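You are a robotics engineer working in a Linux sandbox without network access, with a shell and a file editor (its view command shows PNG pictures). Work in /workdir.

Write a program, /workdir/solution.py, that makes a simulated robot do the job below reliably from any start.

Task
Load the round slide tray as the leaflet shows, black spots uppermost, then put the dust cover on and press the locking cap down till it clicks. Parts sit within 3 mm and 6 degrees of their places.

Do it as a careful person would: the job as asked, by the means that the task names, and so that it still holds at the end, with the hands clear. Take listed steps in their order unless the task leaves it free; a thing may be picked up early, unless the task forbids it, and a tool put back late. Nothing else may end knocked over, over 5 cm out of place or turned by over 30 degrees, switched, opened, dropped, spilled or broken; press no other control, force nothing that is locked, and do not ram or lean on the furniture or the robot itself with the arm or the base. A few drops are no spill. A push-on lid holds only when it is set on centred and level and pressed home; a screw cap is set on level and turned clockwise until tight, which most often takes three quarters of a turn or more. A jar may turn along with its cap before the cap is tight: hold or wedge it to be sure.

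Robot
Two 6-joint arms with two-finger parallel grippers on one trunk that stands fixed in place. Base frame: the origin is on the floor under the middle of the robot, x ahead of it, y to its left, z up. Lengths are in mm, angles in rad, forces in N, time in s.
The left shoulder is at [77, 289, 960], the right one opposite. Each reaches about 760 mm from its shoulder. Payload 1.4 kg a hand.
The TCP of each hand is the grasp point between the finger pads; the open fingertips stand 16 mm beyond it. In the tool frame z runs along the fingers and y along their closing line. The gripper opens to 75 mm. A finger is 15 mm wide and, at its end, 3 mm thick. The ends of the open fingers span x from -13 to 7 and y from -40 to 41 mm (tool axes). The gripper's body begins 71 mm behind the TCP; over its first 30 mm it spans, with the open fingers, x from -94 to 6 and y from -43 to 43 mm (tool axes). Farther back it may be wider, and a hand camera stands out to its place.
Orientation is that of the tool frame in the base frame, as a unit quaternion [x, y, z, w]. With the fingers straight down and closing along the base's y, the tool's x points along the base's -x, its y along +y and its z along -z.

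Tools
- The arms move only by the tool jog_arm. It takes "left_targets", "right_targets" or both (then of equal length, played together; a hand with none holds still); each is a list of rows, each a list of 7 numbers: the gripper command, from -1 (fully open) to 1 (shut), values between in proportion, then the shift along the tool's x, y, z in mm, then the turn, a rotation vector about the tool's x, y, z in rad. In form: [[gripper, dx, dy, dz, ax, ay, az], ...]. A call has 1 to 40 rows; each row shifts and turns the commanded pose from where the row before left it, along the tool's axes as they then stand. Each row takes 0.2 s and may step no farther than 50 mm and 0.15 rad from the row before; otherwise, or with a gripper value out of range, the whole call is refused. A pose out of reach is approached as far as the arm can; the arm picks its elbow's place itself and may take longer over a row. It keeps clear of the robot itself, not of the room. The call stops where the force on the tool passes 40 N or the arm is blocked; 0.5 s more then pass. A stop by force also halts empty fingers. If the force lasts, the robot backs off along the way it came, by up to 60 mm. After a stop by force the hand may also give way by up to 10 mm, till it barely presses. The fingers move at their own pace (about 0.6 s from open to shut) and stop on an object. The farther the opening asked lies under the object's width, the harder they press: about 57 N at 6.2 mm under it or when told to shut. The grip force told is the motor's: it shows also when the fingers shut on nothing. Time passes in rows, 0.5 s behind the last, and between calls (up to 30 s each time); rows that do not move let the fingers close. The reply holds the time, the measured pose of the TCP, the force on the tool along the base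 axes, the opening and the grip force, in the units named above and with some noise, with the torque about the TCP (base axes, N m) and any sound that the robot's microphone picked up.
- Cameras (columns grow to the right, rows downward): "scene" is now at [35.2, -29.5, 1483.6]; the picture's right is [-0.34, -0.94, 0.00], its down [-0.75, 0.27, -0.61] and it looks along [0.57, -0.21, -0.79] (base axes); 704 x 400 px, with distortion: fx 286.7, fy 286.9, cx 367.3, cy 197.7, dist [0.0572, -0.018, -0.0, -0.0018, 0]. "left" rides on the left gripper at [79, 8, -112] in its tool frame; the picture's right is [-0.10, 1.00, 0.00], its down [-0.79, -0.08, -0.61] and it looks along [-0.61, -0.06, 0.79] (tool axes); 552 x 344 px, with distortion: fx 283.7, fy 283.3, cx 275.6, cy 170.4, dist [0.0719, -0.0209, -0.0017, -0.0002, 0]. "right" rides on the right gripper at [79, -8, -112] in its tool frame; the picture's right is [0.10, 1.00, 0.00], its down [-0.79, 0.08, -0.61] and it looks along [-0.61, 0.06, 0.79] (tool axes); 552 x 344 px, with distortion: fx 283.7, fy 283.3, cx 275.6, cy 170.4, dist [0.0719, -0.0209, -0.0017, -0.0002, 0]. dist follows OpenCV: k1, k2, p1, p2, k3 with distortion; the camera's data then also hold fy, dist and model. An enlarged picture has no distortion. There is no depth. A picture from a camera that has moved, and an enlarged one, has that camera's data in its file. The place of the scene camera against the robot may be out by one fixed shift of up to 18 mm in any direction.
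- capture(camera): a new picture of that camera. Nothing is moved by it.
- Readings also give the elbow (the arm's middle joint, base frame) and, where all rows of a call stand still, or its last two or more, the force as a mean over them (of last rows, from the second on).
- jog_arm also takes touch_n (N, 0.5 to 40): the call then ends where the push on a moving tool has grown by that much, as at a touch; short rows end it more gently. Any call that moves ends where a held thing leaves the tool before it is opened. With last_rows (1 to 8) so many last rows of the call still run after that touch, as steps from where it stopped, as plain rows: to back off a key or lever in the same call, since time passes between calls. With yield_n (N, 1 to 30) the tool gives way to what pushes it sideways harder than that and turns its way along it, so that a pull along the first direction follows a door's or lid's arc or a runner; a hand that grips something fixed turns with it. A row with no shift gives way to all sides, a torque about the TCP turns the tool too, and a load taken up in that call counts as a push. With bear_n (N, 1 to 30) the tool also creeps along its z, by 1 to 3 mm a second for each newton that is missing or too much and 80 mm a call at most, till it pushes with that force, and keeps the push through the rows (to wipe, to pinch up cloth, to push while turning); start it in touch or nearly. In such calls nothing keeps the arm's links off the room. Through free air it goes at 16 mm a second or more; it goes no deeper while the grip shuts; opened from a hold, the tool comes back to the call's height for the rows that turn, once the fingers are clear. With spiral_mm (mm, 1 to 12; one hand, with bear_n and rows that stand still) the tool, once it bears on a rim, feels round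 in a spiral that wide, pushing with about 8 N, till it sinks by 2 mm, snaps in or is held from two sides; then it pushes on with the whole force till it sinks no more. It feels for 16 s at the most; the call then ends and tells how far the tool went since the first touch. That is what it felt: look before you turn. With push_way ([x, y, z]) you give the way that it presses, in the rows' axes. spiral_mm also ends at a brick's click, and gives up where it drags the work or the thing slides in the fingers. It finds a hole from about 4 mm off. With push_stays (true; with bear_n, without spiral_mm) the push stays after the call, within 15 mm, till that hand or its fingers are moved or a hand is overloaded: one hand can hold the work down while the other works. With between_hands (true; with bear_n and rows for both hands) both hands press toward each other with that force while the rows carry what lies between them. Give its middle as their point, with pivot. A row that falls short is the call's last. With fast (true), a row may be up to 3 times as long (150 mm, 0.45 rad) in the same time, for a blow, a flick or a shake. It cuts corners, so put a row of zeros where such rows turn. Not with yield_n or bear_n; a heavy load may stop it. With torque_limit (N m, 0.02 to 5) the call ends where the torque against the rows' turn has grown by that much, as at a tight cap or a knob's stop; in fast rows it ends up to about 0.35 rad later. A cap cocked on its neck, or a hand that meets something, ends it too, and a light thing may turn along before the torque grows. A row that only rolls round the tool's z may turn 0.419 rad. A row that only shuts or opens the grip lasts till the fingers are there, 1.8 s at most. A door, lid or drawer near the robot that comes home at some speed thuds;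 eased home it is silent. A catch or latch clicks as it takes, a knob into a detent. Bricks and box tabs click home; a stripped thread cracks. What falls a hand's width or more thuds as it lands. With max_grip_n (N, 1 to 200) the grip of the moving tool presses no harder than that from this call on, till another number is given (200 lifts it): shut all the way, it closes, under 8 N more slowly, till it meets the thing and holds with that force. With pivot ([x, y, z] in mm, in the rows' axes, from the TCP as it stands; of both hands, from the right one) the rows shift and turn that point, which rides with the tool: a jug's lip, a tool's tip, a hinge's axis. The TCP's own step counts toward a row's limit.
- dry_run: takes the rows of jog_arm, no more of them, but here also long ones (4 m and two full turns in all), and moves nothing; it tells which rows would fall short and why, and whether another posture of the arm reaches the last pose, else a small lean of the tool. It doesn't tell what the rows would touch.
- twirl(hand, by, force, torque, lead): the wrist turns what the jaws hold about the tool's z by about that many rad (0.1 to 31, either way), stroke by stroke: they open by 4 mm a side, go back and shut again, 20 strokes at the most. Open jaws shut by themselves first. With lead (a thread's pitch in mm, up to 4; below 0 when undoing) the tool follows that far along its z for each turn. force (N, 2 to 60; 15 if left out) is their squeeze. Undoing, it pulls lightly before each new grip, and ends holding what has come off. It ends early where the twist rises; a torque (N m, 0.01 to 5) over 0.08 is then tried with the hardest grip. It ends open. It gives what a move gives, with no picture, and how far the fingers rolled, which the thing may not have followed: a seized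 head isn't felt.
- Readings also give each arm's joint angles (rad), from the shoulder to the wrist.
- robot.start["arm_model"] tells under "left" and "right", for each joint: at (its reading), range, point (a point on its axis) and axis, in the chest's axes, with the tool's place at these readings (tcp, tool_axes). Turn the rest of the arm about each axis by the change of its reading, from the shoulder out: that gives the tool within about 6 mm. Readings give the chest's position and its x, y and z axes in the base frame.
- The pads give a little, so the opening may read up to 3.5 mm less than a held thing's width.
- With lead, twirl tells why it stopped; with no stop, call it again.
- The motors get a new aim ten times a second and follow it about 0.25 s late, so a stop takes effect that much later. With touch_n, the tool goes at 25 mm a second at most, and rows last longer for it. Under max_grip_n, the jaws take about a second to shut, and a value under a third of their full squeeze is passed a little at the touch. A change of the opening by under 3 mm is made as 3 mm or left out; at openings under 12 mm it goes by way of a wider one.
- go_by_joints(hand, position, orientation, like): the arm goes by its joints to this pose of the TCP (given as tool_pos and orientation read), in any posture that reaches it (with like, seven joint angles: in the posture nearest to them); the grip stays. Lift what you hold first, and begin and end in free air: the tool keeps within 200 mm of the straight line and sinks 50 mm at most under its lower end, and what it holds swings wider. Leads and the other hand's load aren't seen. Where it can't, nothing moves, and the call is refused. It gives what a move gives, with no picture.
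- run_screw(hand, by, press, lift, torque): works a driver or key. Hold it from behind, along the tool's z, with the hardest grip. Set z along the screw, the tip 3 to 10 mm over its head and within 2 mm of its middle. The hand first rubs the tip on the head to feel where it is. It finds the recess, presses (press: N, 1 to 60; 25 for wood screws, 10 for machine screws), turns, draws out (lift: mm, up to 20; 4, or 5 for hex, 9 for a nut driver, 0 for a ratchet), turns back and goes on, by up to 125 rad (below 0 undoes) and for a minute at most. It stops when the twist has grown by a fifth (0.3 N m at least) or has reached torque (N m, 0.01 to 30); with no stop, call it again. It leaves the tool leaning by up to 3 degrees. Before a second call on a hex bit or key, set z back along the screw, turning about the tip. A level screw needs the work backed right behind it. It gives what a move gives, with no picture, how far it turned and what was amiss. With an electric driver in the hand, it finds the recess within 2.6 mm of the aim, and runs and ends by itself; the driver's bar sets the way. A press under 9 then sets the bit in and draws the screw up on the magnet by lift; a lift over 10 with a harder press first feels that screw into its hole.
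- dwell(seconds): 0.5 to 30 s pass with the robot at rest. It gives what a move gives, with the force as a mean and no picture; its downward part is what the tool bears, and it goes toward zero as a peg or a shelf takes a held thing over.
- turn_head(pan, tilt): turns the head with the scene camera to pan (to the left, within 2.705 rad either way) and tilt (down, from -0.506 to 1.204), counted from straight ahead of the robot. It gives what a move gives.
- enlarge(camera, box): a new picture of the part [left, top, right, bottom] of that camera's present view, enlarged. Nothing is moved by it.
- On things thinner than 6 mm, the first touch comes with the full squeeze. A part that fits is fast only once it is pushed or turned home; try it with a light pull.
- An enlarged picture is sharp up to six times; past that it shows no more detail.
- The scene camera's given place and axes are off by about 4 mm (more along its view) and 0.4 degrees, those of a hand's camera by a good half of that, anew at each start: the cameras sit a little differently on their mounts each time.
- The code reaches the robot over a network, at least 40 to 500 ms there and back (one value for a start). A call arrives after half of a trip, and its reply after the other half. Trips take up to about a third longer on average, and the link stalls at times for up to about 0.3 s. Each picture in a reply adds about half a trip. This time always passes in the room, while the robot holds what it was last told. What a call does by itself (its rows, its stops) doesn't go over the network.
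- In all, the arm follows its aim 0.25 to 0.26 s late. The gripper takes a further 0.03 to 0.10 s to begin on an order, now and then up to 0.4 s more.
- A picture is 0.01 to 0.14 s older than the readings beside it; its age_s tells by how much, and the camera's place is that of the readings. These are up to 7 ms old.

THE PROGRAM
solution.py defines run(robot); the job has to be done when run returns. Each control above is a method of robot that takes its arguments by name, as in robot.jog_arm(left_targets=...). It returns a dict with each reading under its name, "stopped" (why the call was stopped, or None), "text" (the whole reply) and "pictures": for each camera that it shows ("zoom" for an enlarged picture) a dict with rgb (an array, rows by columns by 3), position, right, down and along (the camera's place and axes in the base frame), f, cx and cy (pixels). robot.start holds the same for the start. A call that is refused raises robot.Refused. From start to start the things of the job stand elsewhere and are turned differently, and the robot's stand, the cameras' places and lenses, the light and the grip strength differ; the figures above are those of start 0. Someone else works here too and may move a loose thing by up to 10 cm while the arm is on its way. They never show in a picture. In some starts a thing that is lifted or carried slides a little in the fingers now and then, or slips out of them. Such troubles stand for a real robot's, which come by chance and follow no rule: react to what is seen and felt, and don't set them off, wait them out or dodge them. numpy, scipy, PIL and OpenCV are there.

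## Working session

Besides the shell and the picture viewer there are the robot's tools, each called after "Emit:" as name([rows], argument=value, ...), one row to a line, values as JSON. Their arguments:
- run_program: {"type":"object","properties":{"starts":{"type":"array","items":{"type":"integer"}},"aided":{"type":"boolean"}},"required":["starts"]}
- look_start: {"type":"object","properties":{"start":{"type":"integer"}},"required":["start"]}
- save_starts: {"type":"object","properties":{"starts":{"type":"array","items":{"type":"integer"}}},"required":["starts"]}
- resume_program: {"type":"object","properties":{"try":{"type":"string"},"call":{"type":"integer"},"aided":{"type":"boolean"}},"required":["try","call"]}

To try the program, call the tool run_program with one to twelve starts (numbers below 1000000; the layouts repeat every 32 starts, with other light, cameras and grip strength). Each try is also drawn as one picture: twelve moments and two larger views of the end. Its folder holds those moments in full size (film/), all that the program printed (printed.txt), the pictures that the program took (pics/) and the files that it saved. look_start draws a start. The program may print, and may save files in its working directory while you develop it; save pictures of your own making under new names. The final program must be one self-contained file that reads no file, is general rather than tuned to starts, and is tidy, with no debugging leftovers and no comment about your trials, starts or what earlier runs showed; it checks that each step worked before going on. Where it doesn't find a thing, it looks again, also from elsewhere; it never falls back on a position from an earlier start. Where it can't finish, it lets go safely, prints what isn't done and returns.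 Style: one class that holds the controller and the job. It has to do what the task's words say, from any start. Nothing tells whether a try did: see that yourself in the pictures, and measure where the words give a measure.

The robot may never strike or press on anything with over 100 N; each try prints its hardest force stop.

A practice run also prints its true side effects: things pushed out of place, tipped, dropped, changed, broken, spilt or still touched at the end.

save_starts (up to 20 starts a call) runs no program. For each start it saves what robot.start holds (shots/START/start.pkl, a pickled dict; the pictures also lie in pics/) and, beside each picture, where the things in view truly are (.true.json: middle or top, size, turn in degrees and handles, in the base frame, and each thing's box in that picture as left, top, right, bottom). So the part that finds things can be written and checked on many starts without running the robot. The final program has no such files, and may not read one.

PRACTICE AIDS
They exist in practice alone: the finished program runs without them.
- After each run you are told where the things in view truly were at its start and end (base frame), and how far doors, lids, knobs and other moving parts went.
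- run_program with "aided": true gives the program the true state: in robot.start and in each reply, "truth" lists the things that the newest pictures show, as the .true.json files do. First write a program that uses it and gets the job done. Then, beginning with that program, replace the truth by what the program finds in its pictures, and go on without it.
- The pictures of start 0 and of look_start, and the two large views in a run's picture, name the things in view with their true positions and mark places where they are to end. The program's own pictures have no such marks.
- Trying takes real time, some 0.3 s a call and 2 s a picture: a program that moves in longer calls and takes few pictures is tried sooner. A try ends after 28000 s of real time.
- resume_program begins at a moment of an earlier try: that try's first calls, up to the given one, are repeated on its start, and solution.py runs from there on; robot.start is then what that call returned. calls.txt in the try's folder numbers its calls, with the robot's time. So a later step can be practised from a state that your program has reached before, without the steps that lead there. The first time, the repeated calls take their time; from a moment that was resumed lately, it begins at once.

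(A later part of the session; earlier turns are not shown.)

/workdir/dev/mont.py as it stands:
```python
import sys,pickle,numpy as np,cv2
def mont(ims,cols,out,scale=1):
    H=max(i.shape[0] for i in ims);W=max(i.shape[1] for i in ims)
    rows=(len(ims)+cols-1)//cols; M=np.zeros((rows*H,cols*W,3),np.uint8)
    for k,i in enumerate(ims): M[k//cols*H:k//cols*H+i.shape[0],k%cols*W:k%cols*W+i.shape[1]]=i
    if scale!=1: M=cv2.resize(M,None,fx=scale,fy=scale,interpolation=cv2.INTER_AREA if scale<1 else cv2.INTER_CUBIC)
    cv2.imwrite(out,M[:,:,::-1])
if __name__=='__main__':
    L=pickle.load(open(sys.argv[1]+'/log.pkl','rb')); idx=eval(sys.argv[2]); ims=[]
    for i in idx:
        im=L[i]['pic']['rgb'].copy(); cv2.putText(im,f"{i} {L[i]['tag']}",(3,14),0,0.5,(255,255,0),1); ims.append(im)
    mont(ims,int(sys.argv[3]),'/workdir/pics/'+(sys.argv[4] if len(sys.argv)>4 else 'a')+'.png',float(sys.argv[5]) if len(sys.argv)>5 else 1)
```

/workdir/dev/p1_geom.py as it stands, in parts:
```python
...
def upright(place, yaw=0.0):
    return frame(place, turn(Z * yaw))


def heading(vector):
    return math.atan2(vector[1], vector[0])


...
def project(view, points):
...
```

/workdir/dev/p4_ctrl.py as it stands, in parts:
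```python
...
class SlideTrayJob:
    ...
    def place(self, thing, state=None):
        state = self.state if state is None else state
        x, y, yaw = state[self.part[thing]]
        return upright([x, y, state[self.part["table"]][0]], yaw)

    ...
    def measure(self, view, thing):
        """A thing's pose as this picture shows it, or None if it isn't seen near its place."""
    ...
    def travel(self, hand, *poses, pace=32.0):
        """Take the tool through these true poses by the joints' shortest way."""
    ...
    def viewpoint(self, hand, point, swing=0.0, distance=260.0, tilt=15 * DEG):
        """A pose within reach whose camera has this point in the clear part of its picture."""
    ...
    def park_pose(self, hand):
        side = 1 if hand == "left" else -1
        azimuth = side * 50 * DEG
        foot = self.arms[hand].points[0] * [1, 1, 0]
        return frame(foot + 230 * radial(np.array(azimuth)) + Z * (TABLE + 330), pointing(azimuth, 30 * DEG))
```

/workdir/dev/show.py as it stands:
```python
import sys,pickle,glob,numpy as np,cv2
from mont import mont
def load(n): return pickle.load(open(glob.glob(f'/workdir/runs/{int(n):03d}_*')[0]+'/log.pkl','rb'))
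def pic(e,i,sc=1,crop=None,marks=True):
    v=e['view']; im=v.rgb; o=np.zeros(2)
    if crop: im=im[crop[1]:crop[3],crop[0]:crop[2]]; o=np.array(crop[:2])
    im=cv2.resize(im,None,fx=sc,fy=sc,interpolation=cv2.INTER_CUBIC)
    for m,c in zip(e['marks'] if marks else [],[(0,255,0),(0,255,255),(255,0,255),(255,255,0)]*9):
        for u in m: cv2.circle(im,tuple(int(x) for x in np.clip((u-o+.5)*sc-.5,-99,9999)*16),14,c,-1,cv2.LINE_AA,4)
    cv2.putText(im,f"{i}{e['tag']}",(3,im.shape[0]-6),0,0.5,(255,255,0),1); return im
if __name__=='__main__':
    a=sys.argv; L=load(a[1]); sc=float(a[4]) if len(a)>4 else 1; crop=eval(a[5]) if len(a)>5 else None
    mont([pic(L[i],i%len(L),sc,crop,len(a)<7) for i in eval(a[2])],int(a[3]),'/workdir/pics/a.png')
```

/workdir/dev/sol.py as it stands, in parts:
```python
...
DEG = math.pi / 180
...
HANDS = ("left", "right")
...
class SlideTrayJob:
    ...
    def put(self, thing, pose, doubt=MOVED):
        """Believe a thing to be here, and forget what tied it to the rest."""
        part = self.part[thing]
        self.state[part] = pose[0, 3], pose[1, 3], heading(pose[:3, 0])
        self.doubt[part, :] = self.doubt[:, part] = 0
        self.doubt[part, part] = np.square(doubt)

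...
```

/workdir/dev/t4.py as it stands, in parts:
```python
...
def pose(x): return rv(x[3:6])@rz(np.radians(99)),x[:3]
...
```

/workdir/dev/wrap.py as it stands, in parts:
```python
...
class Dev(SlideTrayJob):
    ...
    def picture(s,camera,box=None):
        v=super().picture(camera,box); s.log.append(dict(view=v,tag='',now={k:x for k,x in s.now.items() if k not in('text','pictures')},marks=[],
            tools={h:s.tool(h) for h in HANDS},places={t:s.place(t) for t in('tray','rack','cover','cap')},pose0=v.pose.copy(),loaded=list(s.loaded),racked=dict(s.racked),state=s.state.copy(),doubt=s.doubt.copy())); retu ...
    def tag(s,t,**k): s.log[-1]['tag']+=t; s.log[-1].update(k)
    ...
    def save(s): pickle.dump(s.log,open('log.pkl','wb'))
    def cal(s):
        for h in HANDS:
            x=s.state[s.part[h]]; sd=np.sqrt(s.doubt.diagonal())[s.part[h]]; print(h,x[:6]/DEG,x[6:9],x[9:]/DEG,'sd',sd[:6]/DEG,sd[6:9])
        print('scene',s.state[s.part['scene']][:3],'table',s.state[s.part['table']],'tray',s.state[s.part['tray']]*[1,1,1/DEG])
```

View /workdir/pics/a.png

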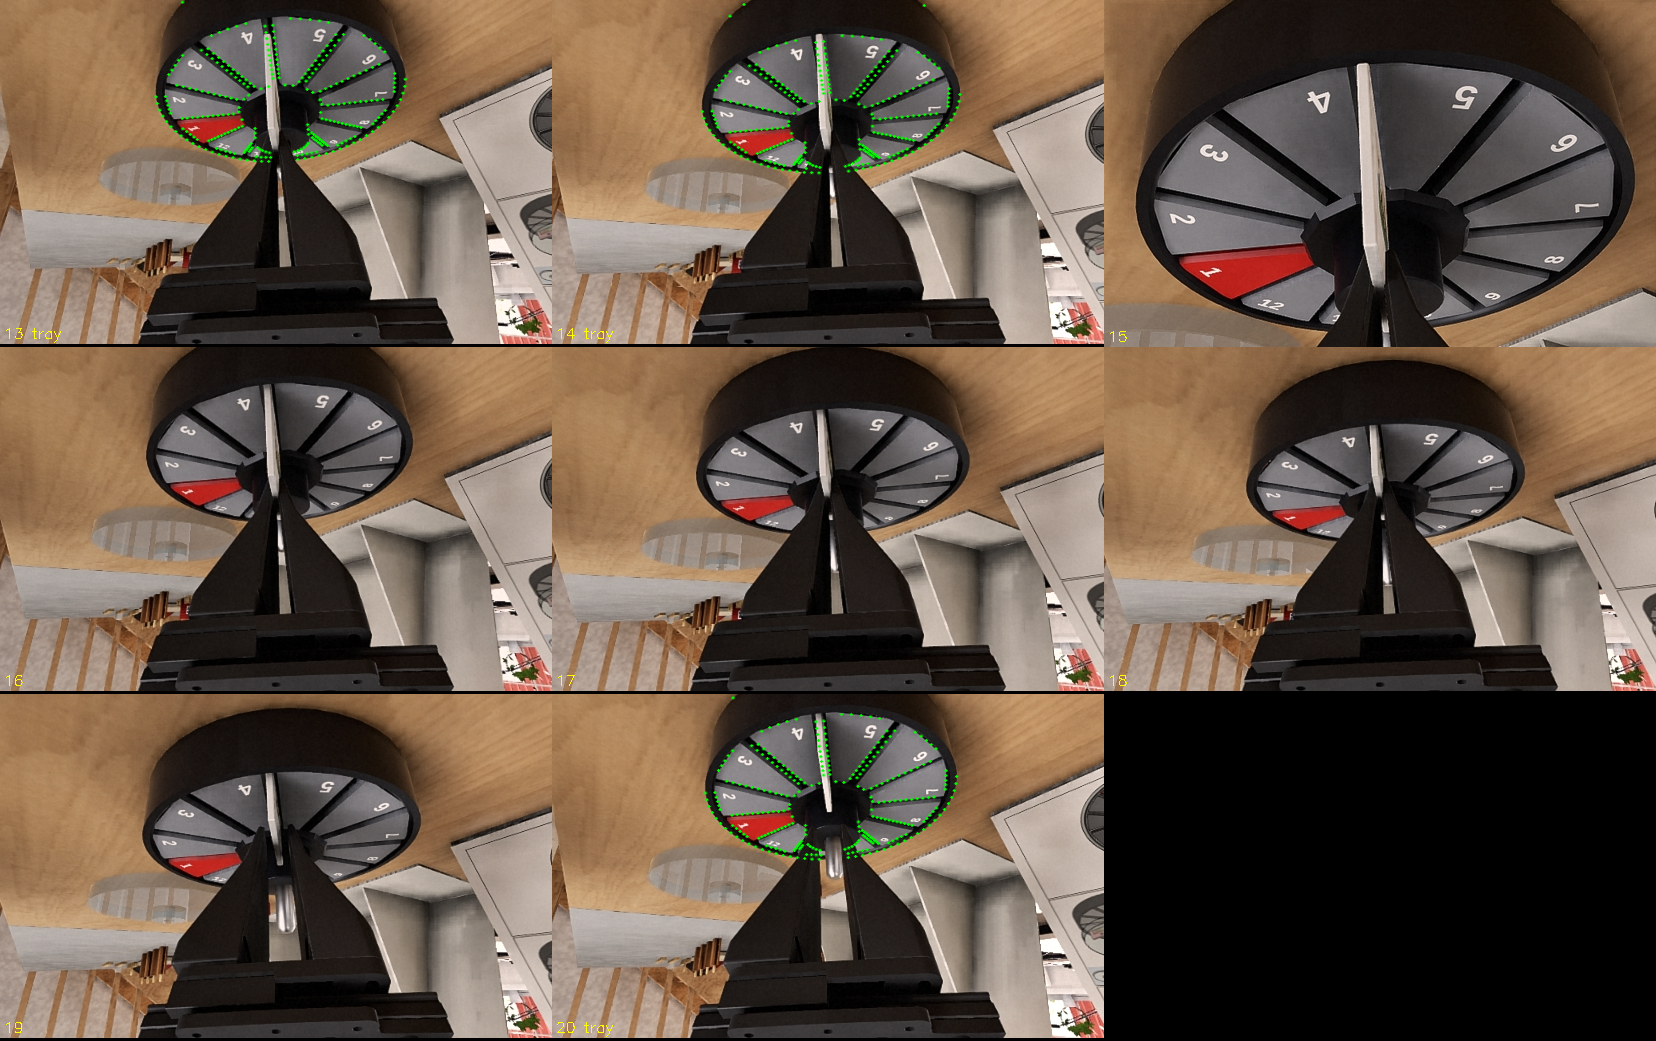

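```bash
cd /workdir; ls runs/011_start5 shots/5 shots/5/pics; cat shots/5/pics/000_scene.true.json | head -c 3500; echo; tail -30 runs/011_start5/calls.txt | cut -c1-200
```

```text
runs/011_start5:
calls.txt
film
film.png
log.pkl
pics
printed.txt
solution.py

shots/5:
pics
start.pkl

shots/5/pics:
000_left.json
000_left.png
000_left.true.json
000_right.json
000_right.png
000_right.true.json
000_scene.json
000_scene.png
000_scene.true.json
{"time_s": 0.0, "things": [{"name": "round slide tray", "centre": [493.0, -115.0, 784.0], "size": [176.0, 176.0, 88.0], "yaw": -48.0, "tilt": 0, "foot_top_z": [740.0, 828.0], "box": [331, 190, 384, 240]}, {"name": "blue slide", "centre": [516.0, 155.0, 771.0], "size": [3.0, 50.0, 50.0], "yaw": -103.0, "tilt": 0, "foot_top_z": [746.0, 796.0], "box": [269, 212, 276, 232]}, {"name": "yellow slide", "centre": [541.0, 260.0, 771.0], "size": [3.0, 50.0, 50.0], "yaw": -103.0, "tilt": 0, "foot_top_z": [746.0, 796.0], "box": [232, 212, 242, 233]}, {"name": "red slide", "centre": [499.0, 85.0, 771.0], "size": [3.0, 50.0, 50.0], "yaw": -103.0, "tilt": 0, "foot_top_z": [746.0, 796.0], "box": [293, 211, 298, 232]}, {"name": "white slide", "centre": [558.0, 330.0, 771.0], "size": [3.0, 50.0, 50.0], "yaw": -103.0, "tilt": 0, "foot_top_z": [746.0, 796.0], "box": [207, 213, 219, 233]}, {"name": "green slide", "centre": [533.0, 225.0, 771.0], "size": [3.0, 50.0, 50.0], "yaw": -103.0, "tilt": 0, "foot_top_z": [746.0, 796.0], "box": [245, 212, 253, 233]}, {"name": "orange slide", "centre": [508.0, 120.0, 771.0], "size": [3.0, 50.0, 50.0], "yaw": -103.0, "tilt": 0, "foot_top_z": [746.0, 796.0], "box": [281, 212, 287, 232]}, {"name": "purple slide", "centre": [550.0, 295.0, 771.0], "size": [3.0, 50.0, 50.0], "yaw": -103.0, "tilt": 0, "foot_top_z": [746.0,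 796.0], "box": [219, 213, 230, 233]}, {"name": "pink slide", "centre": [525.0, 190.0, 771.0], "size": [3.0, 50.0, 50.0], "yaw": -103.0, "tilt": 0, "foot_top_z": [746.0, 796.0], "box": [256, 212, 264, 233]}, {"name": "dust cover", "centre": [495.0, -363.0, 757.0], "size": [185.0, 185.0, 34.0], "yaw": 97.0, "tilt": 0, "foot_top_z": [740.0, 774.0], "box": [400, 178, 454, 223]}, {"name": "locking cap", "centre": [633.0, -343.0, 750.0], "size": [26.0, 26.0, 21.0], "yaw": -44.0, "tilt": 0, "foot_top_z": [740.0, 761.0], "box": [404, 168, 411, 177]}, {"name": "black divider", "centre": [444.0, 630.0, 756.0], "size": [140.0, 59.0, 2.0], "yaw": -90.0, "tilt": 0, "foot_top_z": [755.0, 757.0], "box": [84, 270, 125, 296]}, {"name": "front cover", "centre": [535.0, 630.0, 756.0], "size": [140.0, 52.0, 3.0], "yaw": -90.0, "tilt": 0, "foot_top_z": [755.0, 758.0], "box": [74, 243, 133, 267]}, {"name": "yellow ticket pad", "centre": [448.0, 800.0, 758.0], "size": [140.0, 52.0, 6.0], "yaw": -90.0, "tilt": 0, "foot_top_z": [755.0, 761.0], "box": [39, 292, 50, 306]}, {"name": "ribbed board", "centre": [535.0, 715.0, 747.0], "size": [320.0, 250.0, 15.0], "yaw": -90.0, "tilt": 0, "foot_top_z": [740.0, 755.0], "box": [17, 218, 146, 314]}, {"name": "slide sorter", "centre": [529.0, 207.0, 751.0], "size": [284.0, 66.0, 22.0], "yaw": -103.0, "tilt": 0, "foot_top_z": [740.0, 762.0], "box": [207, 215, 305, 239]}]}
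19 37.6 s jog_arm
20 38.7 s jog_arm
21 38.8 s capture
22 40.9 s jog_arm
23 42.0 s jog_arm
24 42.1 s capture
25 43.2 s jog_arm
26 43.4 s capture
27 46.2 s jog_arm
28 46.4 s capture
29 46.6 s enlarge
30 46.7 s capture
31 50.8 s jog_arm
32 51.0 s capture
33 52.5 s jog_arm
34 53.5 s jog_arm
35 54.6 s jog_arm
36 54.7 s capture
37 54.9 s enlarge
38 56.6 s jog_arm
39 56.7 s capture
40 58.6 s jog_arm
41 58.8 s capture
42 60.5 s jog_arm
43 60.6 s capture
44 61.5 s jog_arm
45 61.6 s capture
46 63.8 s jog_arm
47 63.9 s capture
48 64.2 s capture
```

View /workdir/start0/pics/000_scene.png

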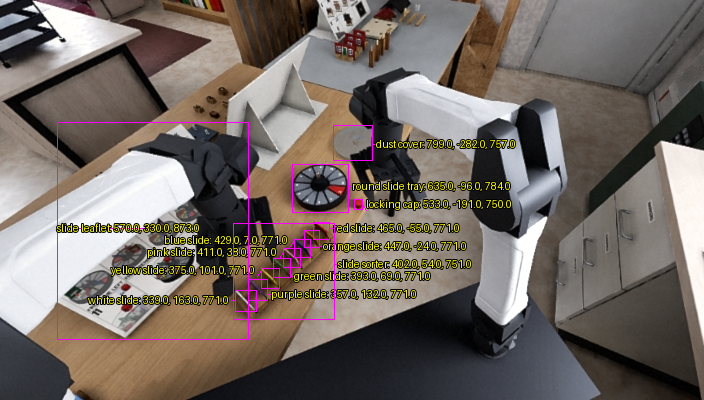

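```bash
cd /workdir/dev; python3 show.py 11 "[9,4]" 1 3 "(0,0,552,180)"
```

```text
(no output)
```

View /workdir/pics/a.png

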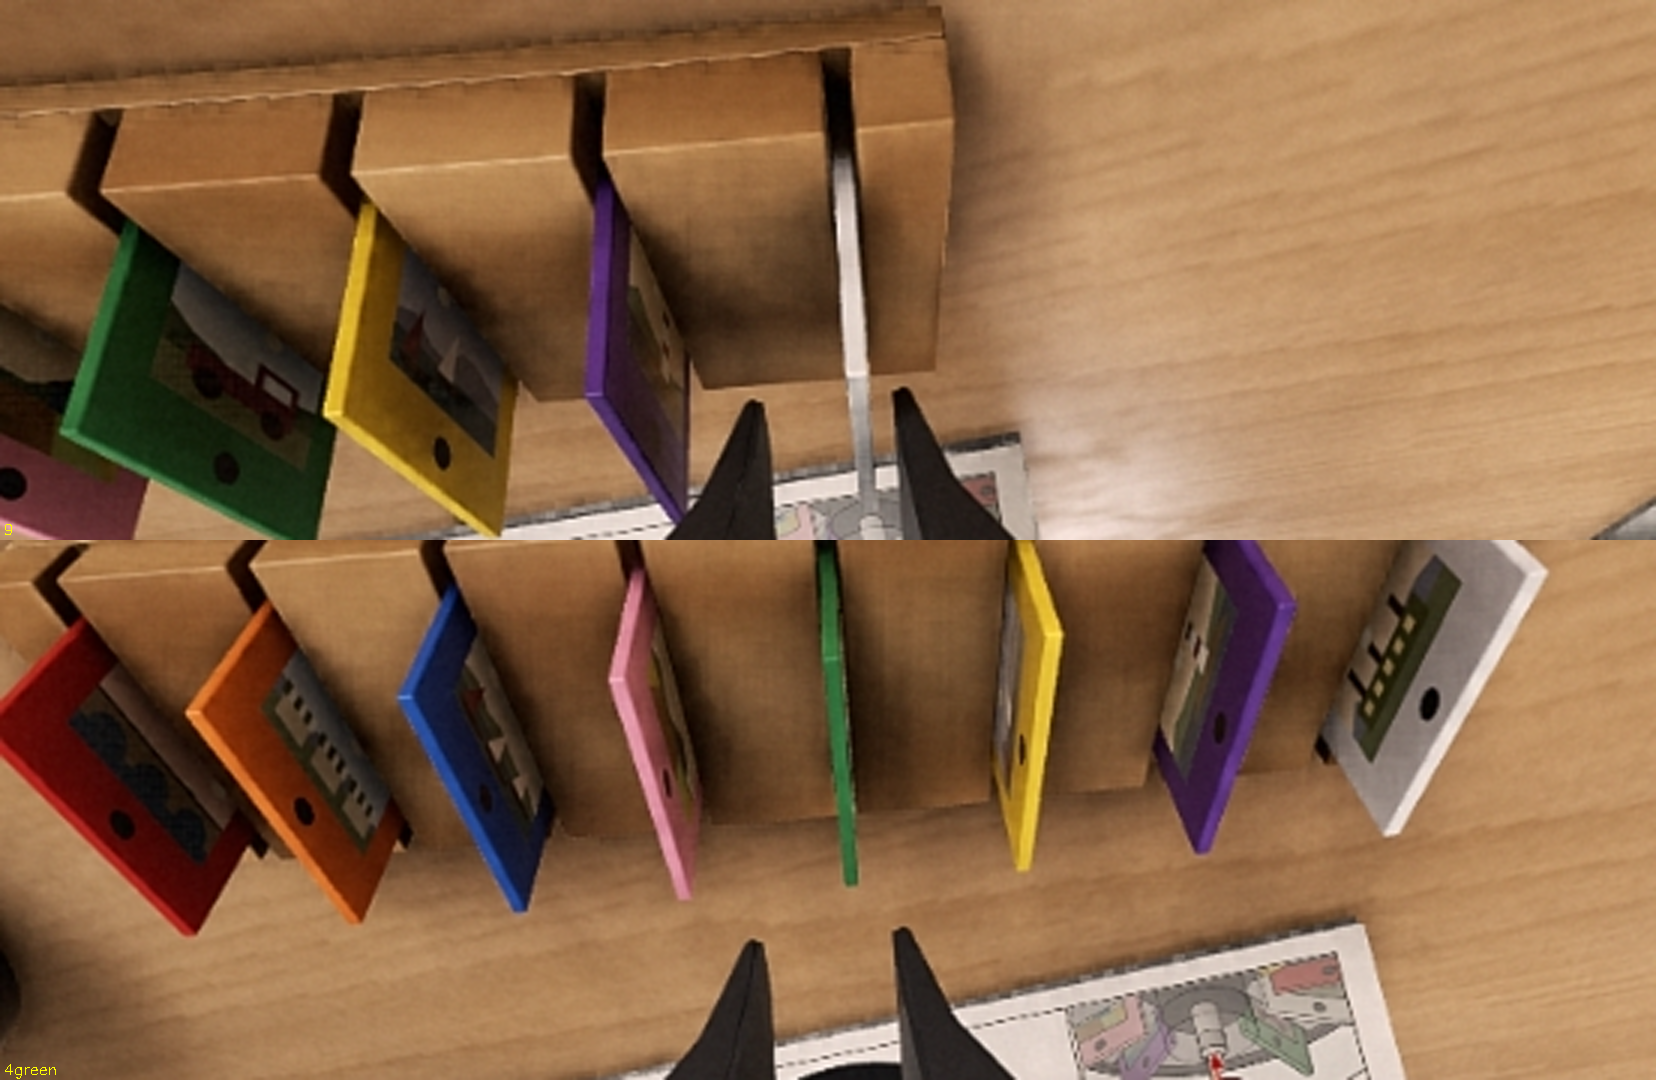

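```bash
cd /workdir/dev; python3 - <<'E'
from show import *
np.set_printoptions(precision=3,suppress=True)
L=load(11)
for i in (6,7,11,12): v=L[i]['view']; print(v.rgb.shape,v.f,v.c,v.read[:3].ravel())
E
cat > /workdir/solution.py <<'E'
import sys; sys.path.insert(0,'/workdir/dev')
from wrap import *
def run(robot):
    j=Dev(robot)
    try: go(j)
    finally: j.save()
def go(j):
    r=j.robot
    for h in HANDS: j.travel(h,j.park_pose(h))
    j.now=r.turn_head(pan=0.0,tilt=1.0)
    tr={t['name']:t for t in r.capture(camera='scene')['truth']}
    for t in r.start['truth']: tr.setdefault(t['name'],t)
    pickle.dump((tr,{k:v for k,v in r.start.items() if k!='text'}),open('truth.pkl','wb'))
    v=j.picture('scene'); j.tag('full')
    for name,half in (('round slide tray',150),('slide sorter',200),('dust cover',150),('locking cap',100)):
        if name not in tr: print('no',name); continue
        c=np.array(tr[name]['centre']); u=project(v,c); s=v.f[0]*half/np.linalg.norm(c-v.pose[:3,3])
        j.picture('scene',np.clip([u[0]-s,u[1]-s,u[0]+s,u[1]+s],0,[704,400,704,400])); j.tag(name)
    t=tr['round slide tray']; j.put('tray',upright(t['centre'],(t['yaw']-90)*DEG),[2,2,.02])
    for h in HANDS:
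        P=j.place('tray')[:3,3]+Z*30
        for sw,tl in ((0,15),(40,20),(-40,30)):
            p=j.viewpoint(h,P,sw*DEG,tilt=tl*DEG)
            if p is None: print('none',h,sw); continue
            j.travel(h,p); j.measure(j.picture(h),'tray')
        for name,dist in ((('slide sorter',300),('slide sorter',210)) if h=='left' else (('locking cap',220),('dust cover',300),('dust cover',220))):
            if name not in tr: continue
            p=j.viewpoint(h,np.array(tr[name]['centre'])+Z*10,0,dist,20*DEG)
            if p is None: print('none',name,dist); continue
            j.travel(h,p); j.picture(h); j.tag(name)
        j.travel(h,j.park_pose(h))
    j.cal()
E
```

```text
(344, 552, 3) [283.7 283.3] [275.6 170.4] [  0.222   0.341   0.913 439.7     0.975  -0.083  -0.206 351.8     0.006
   0.936  -0.351 901.9  ]
(347, 552, 3) [824.4 824.4] [274.8 487.5] [  0.222   0.341   0.913 439.7     0.975  -0.083  -0.206 351.8     0.006
   0.936  -0.351 901.8  ]
(344, 552, 3) [283.7 283.3] [275.6 170.4] [  0.228   0.354   0.907 431.2     0.974  -0.087  -0.21  353.      0.005
   0.931  -0.365 937.6  ]
(347, 552, 3) [558.6 558.6] [275.1 327.6] [  0.228   0.354   0.907 431.2     0.974  -0.087  -0.21  353.      0.005
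   0.931  -0.365 937.6  ]
```

Emit:
run_program(starts=[0,1,2,3,4,5,6,7], aided=true)

```text
start 0: the program ran to its end; ended at 67 s after 33 calls; force stops 0; side effects: none; picture: runs/012_start0/film.png
truly, at the start (base frame, mm): round slide tray middle [635.0, -96.0, 784.0], turned -56.0 degrees; blue slide middle [429.0, 7.0, 771.0], turned -60.0 degrees; yellow slide middle [375.0, 101.0, 771.0], turned -60.0 degrees; red slide middle [465.0, -55.0, 771.0], turned -60.0 degrees; white slide middle [339.0, 163.0, 771.0], turned -60.0 degrees; green slide middle [393.0, 69.0, 771.0], turned -60.0 degrees; orange slide middle [447.0, -24.0, 771.0], turned -60.0 degrees; purple slide middle [357.0, 132.0, 771.0], turned -60.0 degrees; pink slide middle [411.0, 38.0, 771.0], turned -60.0 degrees; dust cover middle [799.0, -282.0, 757.0], turned 28.0 degrees; locking cap middle [533.0, -191.0, 750.0], turned 95.0 degrees; slide sorter middle [402.0, 54.0, 751.0], turned -60.0 degrees; slide leaflet middle [570.0, 330.0, 873.0], turned -51.0 degrees
truly, at the end (base frame, mm): round slide tray middle [635.0, -96.0, 784.0], turned -56.0 degrees; blue slide middle [429.0, 7.0, 771.0], turned -60.0 degrees; yellow slide middle [375.0, 101.0, 771.0], turned -60.0 degrees; red slide middle [465.0, -55.0, 771.0], turned -60.0 degrees; white slide middle [339.0, 163.0, 771.0], turned -60.0 degrees; green slide middle [393.0, 69.0, 771.0], turned -60.0 degrees; orange slide middle [447.0, -24.0, 771.0], turned -60.0 degrees; purple slide middle [357.0, 132.0, 771.0], turned -60.0 degrees; pink slide middle [411.0, 38.0, 771.0], turned -60.0 degrees; dust cover middle [799.0, -282.0, 757.0], turned 28.0 degrees; locking cap middle [533.0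, -191.0, 750.0], turned 95.0 degrees; blue ticket pad middle [206.0, 532.0, 758.0], turned -45.0 degrees; front cover middle [145.0, 470.0, 756.0], turned -45.0 degrees; ribbed board middle [85.0, 530.0, 747.0], turned -45.0 degrees; box leaflet middle [220.0, 750.0, 873.0], turned 135.0 degrees
#5 18.6 left tray n=252 share=0.91 [ 2.05 -2.77 -3.76] [-0.82 -1.63 -1.34]
#6 22.0 left tray n=211 share=0.86 [1.65 1.99 0.18] [ 0.01 -0.08  0.24]
#7 26.8 left tray n=211 share=0.83 [-2.01  0.12 -0.46] [ 0.05 -0.18 -0.16]
#10 44.1 right tray n=315 share=0.90 [ 2.62 -2.46  2.87] [ 0.5  -0.59  1.75]
#11 47.4 right tray n=290 share=0.91 [-0.74  3.31 -0.82] [ 0.2  -0.1  -0.26]
#12 52.2 right tray n=270 share=0.91 [1.27 0.54 1.21] [ 0.04 -0.09  0.14]
left [ 0.69 -0.75  1.15 -1.36  1.92  0.73] [-0.22 -0.51  1.32] [-0.17  0.05  0.04 -0.2 ] sd [0.14 0.46 0.8  0.58 0.12 0.31] [0.97 1.55 0.71]
right [-0.37  0.08  0.54 -0.83 -0.15  1.36] [1.39 0.27 1.92] [-0.18  0.01 -0.03 -0.02] sd [0.17 0.43 0.81 0.59 0.14 0.35] [0.91 1.75 0.99]
scene [0. 0. 0.] table [741.19] tray [ 638.7   -97.09 -146.22]

start 1: the program ran to its end; ended at 61 s after 33 calls; force stops 0; side effects: none; picture: runs/012_start1/film.png
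truly, at the start (base frame, mm): round slide tray middle [574.0, -101.0, 784.0], turned 41.0 degrees; blue slide middle [369.0, 0.0, 771.0], turned -66.0 degrees; yellow slide middle [325.0, 98.0, 771.0], turned -66.0 degrees; red slide middle [398.0, -66.0, 771.0], turned -66.0 degrees; white slide middle [296.0, 164.0, 771.0], turned -66.0 degrees; green slide middle [340.0, 66.0, 771.0], turned -66.0 degrees; orange slide middle [384.0, -33.0, 771.0], turned -66.0 degrees; purple slide middle [310.0, 131.0, 771.0], turned -66.0 degrees; pink slide middle [354.0, 33.0, 771.0], turned -66.0 degrees; dust cover middle [757.0, -277.0, 757.0], turned -42.0 degrees; locking cap middle [484.0, -193.0, 750.0], turned 30.0 degrees; slide sorter middle [347.0, 49.0, 751.0], turned -66.0 degrees; slide leaflet middle [534.0, 285.0, 873.0], turned -49.0 degrees
truly, at the end (base frame, mm): round slide tray middle [574.0, -101.0, 784.0], turned 41.0 degrees; blue slide middle [369.0, 0.0, 771.0], turned -66.0 degrees; yellow slide middle [325.0, 98.0, 771.0], turned -66.0 degrees; red slide middle [398.0, -66.0, 771.0], turned -66.0 degrees; white slide middle [296.0, 164.0, 771.0], turned -66.0 degrees; green slide middle [340.0, 66.0, 771.0], turned -66.0 degrees; orange slide middle [384.0, -33.0, 771.0], turned -66.0 degrees; purple slide middle [310.0, 131.0, 771.0], turned -66.0 degrees; pink slide middle [354.0, 33.0, 771.0], turned -66.0 degrees; dust cover middle [757.0, -277.0, 757.0], turned -42.0 degrees; locking cap middle [484.0, -193.0, 750.0], turned 30.0 degrees; blue ticket pad middle [136.0, 532.0, 758.0], turned -45.0 degrees; box leaflet middle [149.0, 750.0, 873.0], turned 135.0 degrees; ribbed board middle [14.0, 530.0, 747.0], turned -45.0 degrees
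#5 16.6 left tray n=275 share=0.90 [ 1.15 -6.75  5.63] [-2.03 -0.26  1.04]
#6 19.6 left tray n=234 share=0.91 [-0.19 -0.9   0.51] [-0.17  0.12  0.07]
#7 24.1 left tray n=241 share=0.85 [-2.35  2.93 -0.38] [ 0.   -0.09  0.06]
#10 39.6 right tray n=320 share=0.90 [-2.03  4.96 10.42] [ 2.36 -0.33  3.79]
#11 42.9 right tray n=317 share=0.92 [2.57 1.82 0.27] [ 0.36 -0.11 -0.28]
#12 47.3 right tray n=286 share=0.90 [-1.56 -2.22  1.35] [ 0.16 -0.23  0.16]
left [ 0.61 -0.2   0.96 -0.75  1.43 -1.57] [ 0.8  -2.    1.69] [-0.13  0.05  0.01  0.07] sd [0.16 0.45 0.83 0.61 0.12 0.36] [0.95 1.67 0.81]
right [-0.11  1.12 -0.55  1.74  1.49  3.68] [2.43 2.43 4.93] [ 0.06  0.14  0.04 -0.02] sd [0.19 0.39 0.61 0.46 0.14 0.4 ] [0.95 1.42 1.03]
scene [0. 0. 0.] table [741.12] tray [ 572.   -102.98  -49.14]

start 2: the program ran to its end; ended at 56 s after 33 calls; force stops 0; side effects: none; picture: runs/012_start2/film.png
truly, at the start (base frame, mm): round slide tray middle [512.0, -29.0, 784.0], turned -136.0 degrees; blue slide middle [524.0, 234.0, 771.0], turned -110.0 degrees; yellow slide middle [560.0, 335.0, 771.0], turned -110.0 degrees; red slide middle [499.0, 166.0, 771.0], turned -110.0 degrees; white slide middle [585.0, 403.0, 771.0], turned -110.0 degrees; green slide middle [548.0, 302.0, 771.0], turned -110.0 degrees; orange slide middle [511.0, 200.0, 771.0], turned -110.0 degrees; purple slide middle [573.0, 369.0, 771.0], turned -110.0 degrees; pink slide middle [536.0, 268.0, 771.0], turned -110.0 degrees; dust cover middle [553.0, -307.0, 757.0], turned -74.0 degrees; locking cap middle [397.0, -245.0, 750.0], turned 12.0 degrees; black divider middle [445.0, 730.0, 756.0], turned -90.0 degrees; slide sorter middle [542.0, 285.0, 751.0], turned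 -110.0 degrees; front cover middle [535.0, 730.0, 756.0], turned -90.0 degrees
truly, at the end (base frame, mm): round slide tray middle [512.0, -29.0, 784.0], turned -136.0 degrees; blue slide middle [524.0, 234.0, 771.0], turned -110.0 degrees; yellow slide middle [560.0, 335.0, 771.0], turned -110.0 degrees; red slide middle [499.0, 166.0, 771.0], turned -110.0 degrees; white slide middle [585.0, 403.0, 771.0], turned -110.0 degrees; green slide middle [548.0, 302.0, 771.0], turned -110.0 degrees; orange slide middle [511.0, 200.0, 771.0], turned -110.0 degrees; purple slide middle [573.0, 369.0, 771.0], turned -110.0 degrees; pink slide middle [536.0, 268.0, 771.0], turned -110.0 degrees; dust cover middle [553.0, -307.0, 757.0], turned -74.0 degrees; locking cap middle [397.0, -245.0, 750.0], turned 12.0 degrees
#5 15.7 left tray n=307 share=0.86 [-18.62   2.21  11.3 ] [-3.22  3.2  -1.54]
#6 18.9 left tray n=323 share=0.91 [1.27 0.25 1.71] [ 0.13  0.27 -0.08]
#7 23.2 left tray n=269 share=0.83 [ 0.49 -1.23 -0.38] [-0.4   0.42  0.2 ]
#10 38.2 right tray n=320 share=0.89 [ 2.96 -1.26  2.66] [-0.06 -1.24  0.8 ]
#11 41.0 right tray n=306 share=0.89 [-2.17  1.22 -0.34] [ 0.13  0.12 -0.11]
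#12 45.2 right tray n=289 share=0.94 [0.25 0.08 0.8 ] [0.12 0.12 0.07]
left [-2.08  1.24 -0.37  2.88 -2.48  0.72] [-0.62  1.33  0.73] [-0.03  0.01  0.03  0.07] sd [0.2  0.41 0.62 0.44 0.14 0.44] [0.99 1.4  1.04]
right [ 0.55 -0.43  0.98 -0.65  1.26  0.79] [-0.62 -0.55  1.41] [-0.08 -0.12 -0.07 -0.  ] sd [0.19 0.39 0.61 0.49 0.14 0.46] [0.96 1.47 1.03]
scene [0. 0. 0.] table [740.03] tray [510.3  -27.44 134.65]

start 3: the program ran to its end; ended at 50 s after 28 calls; force stops 0; side effects: none; picture: runs/012_start3/film.png
truly, at the start (base frame, mm): round slide tray middle [466.0, -107.0, 784.0], turned 4.0 degrees; blue slide middle [512.0, 143.0, 771.0], turned -89.0 degrees; yellow slide middle [510.0, 251.0, 771.0], turned -89.0 degrees; red slide middle [514.0, 71.0, 771.0], turned -89.0 degrees; white slide middle [508.0, 323.0, 771.0], turned -89.0 degrees; green slide middle [511.0, 215.0, 771.0], turned -89.0 degrees; orange slide middle [513.0, 107.0, 771.0], turned -89.0 degrees; purple slide middle [509.0, 287.0, 771.0], turned -89.0 degrees; pink slide middle [512.0, 179.0, 771.0], turned -89.0 degrees; dust cover middle [447.0, -388.0, 757.0], turned 17.0 degrees; locking cap middle [320.0, -184.0, 750.0], turned -154.0 degrees; black divider middle [395.0, 630.0, 756.0], turned -90.0 degrees; front cover middle [485.0, 630.0, 756.0], turned -90.0 degrees; ribbed board middle [485.0, 715.0, 747.0], turned -90.0 degrees; yellow ticket pad middle [398.0, 800.0, 758.0], turned -90.0 degrees; blue ticket pad middle [572.0, 630.0, 758.0], turned -90.0 degrees
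truly, at the end (base frame, mm): round slide tray middle [466.0, -107.0, 784.0], turned 4.0 degrees; blue slide middle [512.0, 143.0, 771.0], turned -89.0 degrees; yellow slide middle [510.0, 251.0, 771.0], turned -89.0 degrees; red slide middle [514.0, 71.0, 771.0], turned -89.0 degrees; white slide middle [508.0, 323.0, 771.0], turned -89.0 degrees; green slide middle [511.0, 215.0, 771.0], turned -89.0 degrees; orange slide middle [513.0, 107.0, 771.0], turned -89.0 degrees; purple slide middle [509.0, 287.0, 771.0], turned -89.0 degrees; pink slide middle [512.0, 179.0, 771.0], turned -89.0 degrees; dust cover middle [447.0, -388.0, 757.0], turned 17.0 degrees; locking cap middle [320.0, -184.0, 750.0], turned -154.0 degrees; black divider middle [395.0, 630.0, 756.0], turned -90.0 degrees; front cover middle [485.0, 630.0, 756.0], turned -90.0 degrees
no slide sorter
#4 15.0 left tray n=336 share=0.94 [18.87 -2.17  8.43] [-0.57 -4.69  4.12]
#5 18.0 left tray n=323 share=0.94 [-1.79  0.25  0.95] [ 0.12 -0.33  0.05]
#6 22.2 left tray n=303 share=0.95 [-0.06  1.6   0.63] [ 0.56 -0.26  0.12]
#7 32.7 right tray n=317 share=0.89 [-5.15  8.57  7.93] [ 1.83  1.56 -3.23]
#8 35.5 right tray n=299 share=0.88 [0.6  2.18 0.47] [ 0.39  0.   -0.17]
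#9 39.6 right tray n=279 share=0.92 [ 1.22 -0.96  1.88] [-0.07  0.42  0.1 ]
left [ 0.23  1.04 -0.83  2.81  2.09 -4.56] [-0.56  1.54  0.37] [0.06 0.   0.05 0.05] sd [0.2  0.43 0.74 0.55 0.14 0.42] [0.96 1.49 1.01]
right [-0.03  1.07 -0.41  1.88  0.25 -3.13] [1.08 0.14 0.94] [-0.26  0.11  0.03  0.03] sd [0.23 0.37 0.54 0.51 0.14 0.45] [0.94 1.46 1.04]
scene [0. 0. 0.] table [739.39] tray [ 461.2  -105.28  -85.72]

start 4: the program ran to its end; ended at 58 s after 28 calls; force stops 0; side effects: none; picture: runs/012_start4/film.png
truly, at the start (base frame, mm): round slide tray middle [496.0, -119.0, 784.0], turned -171.0 degrees; blue slide middle [506.0, 112.0, 771.0], turned -112.0 degrees; yellow slide middle [546.0, 212.0, 771.0], turned -112.0 degrees; red slide middle [480.0, 45.0, 771.0], turned -112.0 degrees; white slide middle [573.0, 279.0, 771.0], turned -112.0 degrees; green slide middle [533.0, 179.0, 771.0], turned -112.0 degrees; orange slide middle [493.0, 78.0, 771.0], turned -112.0 degrees; purple slide middle [560.0, 245.0, 771.0], turned -112.0 degrees; pink slide middle [520.0, 145.0, 771.0], turned -112.0 degrees; dust cover middle [521.0, -457.0, 757.0], turned -158.0 degrees; locking cap middle [573.0, -272.0, 750.0], turned 41.0 degrees; black divider middle [445.0, 630.0, 756.0], turned -90.0 degrees; front cover middle [535.0, 630.0, 756.0], turned -90.0 degrees; ribbed board middle [535.0, 715.0, 747.0], turned -90.0 degrees; yellow ticket pad middle [448.0, 800.0, 758.0], turned -90.0 degrees
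truly, at the end (base frame, mm): round slide tray middle [496.0, -119.0, 784.0], turned -171.0 degrees; blue slide middle [506.0, 112.0, 771.0], turned -112.0 degrees; yellow slide middle [546.0, 212.0, 771.0], turned -112.0 degrees; red slide middle [480.0, 45.0, 771.0], turned -112.0 degrees; white slide middle [573.0, 279.0, 771.0], turned -112.0 degrees; green slide middle [533.0, 179.0, 771.0], turned -112.0 degrees; orange slide middle [493.0, 78.0, 771.0], turned -112.0 degrees; purple slide middle [560.0, 245.0, 771.0], turned -112.0 degrees; pink slide middle [520.0, 145.0, 771.0], turned -112.0 degrees; dust cover middle [521.0, -457.0, 757.0], turned -158.0 degrees; locking cap middle [573.0, -272.0, 750.0], turned 41.0 degrees; black divider middle [445.0, 630.0, 756.0], turned -90.0 degrees
no slide sorter
#4 17.3 left tray n=312 share=0.90 [-17.48   3.68  14.83] [0.67 3.92 2.28]
#5 21.1 left tray n=277 share=0.92 [1.97 0.05 1.87] [ 0.12  0.2  -0.  ]
#6 26.0 left tray n=282 share=0.87 [ 0.52 -1.15 -0.69] [-0.48  0.35  0.03]
#7 36.9 right tray n=321 share=0.90 [-1.83  2.83 -3.31] [ 2.84 -1.47 -1.05]
#8 40.2 right tray n=296 share=0.86 [0.33 1.24 0.19] [ 0.39  0.09 -0.11]
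#9 45.0 right tray n=276 share=0.90 [-1.36 -1.26 -0.07] [ 0.03 -0.36  0.23]
left [-0.48  1.61 -0.82  1.86  1.79 -2.78] [-0.91  0.59  0.04] [0.01 0.06 0.1  0.06] sd [0.19 0.43 0.81 0.6  0.14 0.42] [0.94 1.71 0.99]
right [ 1.68 -1.09  1.52 -2.61  1.92 -0.58] [ 0.39 -2.92 -3.91] [-0.14 -0.15 -0.13 -0.01] sd [0.22 0.38 0.57 0.52 0.14 0.44] [0.96 1.55 1.07]
scene [0. 0. 0.] table [739.76] tray [ 496.57 -115.75   99.96]

start 5: the program ran to its end; ended at 56 s after 33 calls; force stops 0; side effects: none; picture: runs/012_start5/film.png
truly, at the start (base frame, mm): round slide tray middle [493.0, -115.0, 784.0], turned -48.0 degrees; blue slide middle [516.0, 155.0, 771.0], turned -103.0 degrees; yellow slide middle [541.0, 260.0, 771.0], turned -103.0 degrees; red slide middle [499.0, 85.0, 771.0], turned -103.0 degrees; white slide middle [558.0, 330.0, 771.0], turned -103.0 degrees; green slide middle [533.0, 225.0, 771.0], turned -103.0 degrees; orange slide middle [508.0, 120.0, 771.0], turned -103.0 degrees; purple slide middle [550.0, 295.0, 771.0], turned -103.0 degrees; pink slide middle [525.0, 190.0, 771.0], turned -103.0 degrees; dust cover middle [495.0, -363.0, 757.0], turned 97.0 degrees; locking cap middle [633.0, -343.0, 750.0], turned -44.0 degrees; black divider middle [444.0, 630.0, 756.0], turned -90.0 degrees; front cover middle [535.0, 630.0, 756.0], turned -90.0 degrees; yellow ticket pad middle [448.0, 800.0, 758.0], turned -90.0 degrees; ribbed board middle [535.0, 715.0, 747.0], turned -90.0 degrees; slide sorter middle [529.0, 207.0, 751.0], turned -103.0 degrees
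truly, at the end (base frame, mm): round slide tray middle [493.0, -115.0, 784.0], turned -48.0 degrees; blue slide middle [516.0, 155.0, 771.0], turned -103.0 degrees; yellow slide middle [541.0, 260.0, 771.0], turned -103.0 degrees; red slide middle [499.0, 85.0, 771.0], turned -103.0 degrees; white slide middle [558.0, 330.0, 771.0], turned -103.0 degrees; green slide middle [533.0, 225.0, 771.0], turned -103.0 degrees; orange slide middle [508.0, 120.0, 771.0], turned -103.0 degrees; purple slide middle [550.0, 295.0, 771.0], turned -103.0 degrees; pink slide middle [525.0, 190.0, 771.0], turned -103.0 degrees; dust cover middle [495.0, -363.0, 757.0], turned 97.0 degrees; locking cap middle [633.0, -343.0, 750.0], turned -44.0 degrees; black divider middle [444.0, 630.0, 756.0], turned -90.0 degrees
#5 15.3 left tray n=327 share=0.92 [5.5  5.16 7.16] [ 1.68 -1.97  5.26]
#6 18.8 left tray n=289 share=0.95 [ 0.82 -1.05  1.13] [ 0.46 -0.08 -0.06]
#7 23.1 left tray n=282 share=0.95 [-1.17 -1.16 -0.13] [ 0.2  -0.08  0.1 ]
#10 37.5 right tray n=324 share=0.90 [ 1.59 -2.15 -0.83] [-3.48 -0.04 -2.06]
#11 40.2 right tray n=292 share=0.84 [-1.21 -1.29  0.65] [-0.06 -0.21  0.04]
#12 44.5 right tray n=269 share=0.88 [-0.58 -1.68  0.18] [-0.38  0.36  0.32]
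left [-0.29  0.85 -0.75  1.33  0.12 -5.68] [-0.41  0.84  2.44] [0.09 0.06 0.1  0.01] sd [0.19 0.44 0.72 0.5  0.13 0.42] [0.94 1.51 0.95]
right [ 1.66 -0.32  0.69 -1.27  3.03 -1.51] [ 2.52 -1.35 -1.34] [-0.19 -0.   -0.1   0.03] sd [0.22 0.38 0.56 0.51 0.14 0.45] [0.95 1.51 1.06]
scene [0. 0. 0.] table [740.15] tray [ 492.58 -113.32 -137.72]

start 6: the program ran to its end; ended at 57 s after 33 calls; force stops 0; side effects: none; picture: runs/012_start6/film.png
truly, at the start (base frame, mm): round slide tray middle [620.0, -76.0, 784.0], turned -60.0 degrees; blue slide middle [453.0, 91.0, 771.0], turned -50.0 degrees; yellow slide middle [383.0, 174.0, 771.0], turned -50.0 degrees; red slide middle [499.0, 36.0, 771.0], turned -50.0 degrees; white slide middle [336.0, 229.0, 771.0], turned -50.0 degrees; green slide middle [406.0, 146.0, 771.0], turned -50.0 degrees; orange slide middle [476.0, 64.0, 771.0], turned -50.0 degrees; purple slide middle [360.0, 201.0, 771.0], turned -50.0 degrees; pink slide middle [429.0, 119.0, 771.0], turned -50.0 degrees; dust cover middle [795.0, -302.0, 757.0], turned 2.0 degrees; locking cap middle [538.0, -207.0, 750.0], turned -89.0 degrees; slide sorter middle [418.0, 133.0, 751.0], turned -50.0 degrees; slide leaflet middle [555.0, 335.0, 873.0], turned -42.0 degrees
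truly, at the end (base frame, mm): round slide tray middle [620.0, -76.0, 784.0], turned -60.0 degrees; blue slide middle [453.0, 91.0, 771.0], turned -50.0 degrees; yellow slide middle [383.0, 174.0, 771.0], turned -50.0 degrees; red slide middle [499.0, 36.0, 771.0], turned -50.0 degrees; white slide middle [336.0, 229.0, 771.0], turned -50.0 degrees; green slide middle [406.0, 146.0, 771.0], turned -50.0 degrees; orange slide middle [476.0, 64.0, 771.0], turned -50.0 degrees; purple slide middle [360.0, 201.0, 771.0], turned -50.0 degrees; pink slide middle [429.0, 119.0, 771.0], turned -50.0 degrees; dust cover middle [795.0, -302.0, 757.0], turned 2.0 degrees; locking cap middle [538.0, -207.0, 750.0], turned -89.0 degrees; blue ticket pad middle [136.0, 532.0, 758.0], turned -45.0 degrees; box leaflet middle [149.0, 750.0, 873.0], turned 135.0 degrees; ribbed board middle [14.0, 530.0, 747.0], turned -45.0 degrees
#5 15.3 left tray n=261 share=0.93 [-1.3  -2.   -0.09] [-1.58  0.6   0.67]
#6 18.2 left tray n=246 share=0.94 [2.74 2.78 3.11] [ 0.24  0.26 -0.08]
#7 22.5 left tray n=229 share=0.92 [-1.51 -1.03 -1.23] [ 0.18 -0.09 -0.09]
#10 37.1 right tray n=315 share=0.93 [ 3.35 -5.13 -3.68] [-2.52 -1.18  0.09]
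#11 39.9 right tray n=275 share=0.90 [-0.4   0.11 -0.93] [ 0.14 -0.34 -0.11]
#12 44.2 right tray n=279 share=0.91 [-0.4  -0.51  1.07] [-0.08  0.04  0.19]
left [-1.01 -0.57  1.32 -1.54 -2.41 -0.73] [ 0.18 -0.95  2.22] [-0.15  0.17  0.13 -0.18] sd [0.15 0.41 0.78 0.61 0.12 0.33] [0.96 1.79 0.75]
right [ 0.67 -0.51  0.65 -1.41  2.04 -0.6 ] [ 1.49 -1.07 -1.04] [-0.14 -0.1  -0.13 -0.06] sd [0.17 0.43 0.79 0.59 0.14 0.37] [0.92 1.75 0.99]
scene [0. 0. 0.] table [741.52] tray [ 624.91  -76.89 -150.17]

start 7: the program ran to its end; ended at 52 s after 33 calls; force stops 0; side effects: none; picture: runs/012_start7/film.png
truly, at the start (base frame, mm): round slide tray middle [483.0, -157.0, 784.0], turned -84.0 degrees; blue slide middle [490.0, 111.0, 771.0], turned -65.0 degrees; yellow slide middle [444.0, 208.0, 771.0], turned -65.0 degrees; red slide middle [520.0, 45.0, 771.0], turned -65.0 degrees; white slide middle [414.0, 274.0, 771.0], turned -65.0 degrees; green slide middle [459.0, 176.0, 771.0], turned -65.0 degrees; orange slide middle [505.0, 78.0, 771.0], turned -65.0 degrees; purple slide middle [429.0, 241.0, 771.0], turned -65.0 degrees; pink slide middle [475.0, 143.0, 771.0], turned -65.0 degrees; dust cover middle [459.0, -449.0, 757.0], turned 71.0 degrees; locking cap middle [304.0, -270.0, 750.0], turned 82.0 degrees; black divider middle [395.0, 580.0, 756.0], turned -90.0 degrees; front cover middle [485.0, 580.0, 756.0], turned -90.0 degrees; ribbed board middle [485.0, 665.0, 747.0], turned -90.0 degrees; yellow ticket pad middle [398.0, 750.0, 758.0], turned -90.0 degrees; slide sorter middle [467.0, 160.0, 751.0], turned -65.0 degrees
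truly, at the end (base frame, mm): round slide tray middle [483.0, -157.0, 784.0], turned -84.0 degrees; blue slide middle [490.0, 111.0, 771.0], turned -65.0 degrees; yellow slide middle [444.0, 208.0, 771.0], turned -65.0 degrees; red slide middle [520.0, 45.0, 771.0], turned -65.0 degrees; white slide middle [414.0, 274.0, 771.0], turned -65.0 degrees; green slide middle [459.0, 176.0, 771.0], turned -65.0 degrees; orange slide middle [505.0, 78.0, 771.0], turned -65.0 degrees; purple slide middle [429.0, 241.0, 771.0], turned -65.0 degrees; pink slide middle [475.0, 143.0, 771.0], turned -65.0 degrees; dust cover middle [459.0, -449.0, 757.0], turned 71.0 degrees; locking cap middle [304.0, -270.0, 750.0], turned 82.0 degrees; black divider middle [395.0, 580.0, 756.0], turned -90.0 degrees; front cover middle [485.0, 580.0, 756.0], turned -90.0 degrees
#5 15.2 left tray n=309 share=0.91 [ 3.52 -1.25  3.42] [-0.47 -1.22 -1.11]
#6 17.9 left tray n=258 share=0.93 [-1.23  2.13  2.35] [-0.    0.35 -0.13]
#7 22.0 left tray n=260 share=0.91 [-1.41 -2.02 -1.24] [ 0.16 -0.25  0.1 ]
#10 35.2 right tray n=321 share=0.88 [ -5.83 -10.89   6.37] [-1.74  2.51 -0.77]
#11 38.2 right tray n=287 share=0.84 [-0.26  1.28  0.3 ] [ 0.14  0.17 -0.26]
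#12 42.4 right tray n=303 share=0.94 [ 0.42 -0.99  3.16] [-0.42  0.45  0.08]
left [ 0.68 -0.64  1.65 -2.08  0.53  0.27] [ 1.37 -1.89  0.87] [ 0.07  0.26  0.14 -0.03] sd [0.18 0.44 0.78 0.58 0.13 0.39] [0.95 1.63 0.88]
right [-0.75  1.3  -1.16  2.75  0.55 -1.8 ] [0.13 1.48 2.26] [-0.09 -0.12 -0.11  0.19] sd [0.23 0.37 0.54 0.51 0.14 0.43] [0.93 1.45 1.04]
scene [0. 0. 0.] table [741.95] tray [ 482.09 -161.   -175.1 ]
```

```bash
cd /workdir; python3 - <<'E'
s=open('solution.py').read()
s=s.replace("    pickle.dump((tr,","    a,b=np.array(tr['red slide']['centre']),np.array(tr['white slide']['centre']); tr['slide sorter']=dict(centre=(a+b)/2-Z*20,yaw=heading(a-b)/DEG)\n    pickle.dump((tr,")
s=s.replace("    j=Dev(robot)\n","    sys.stdout=open('trace.txt','w',buffering=1); j=Dev(robot)\n")
open('solution.py','w').write(s)
E
```

```text
(no output)
```

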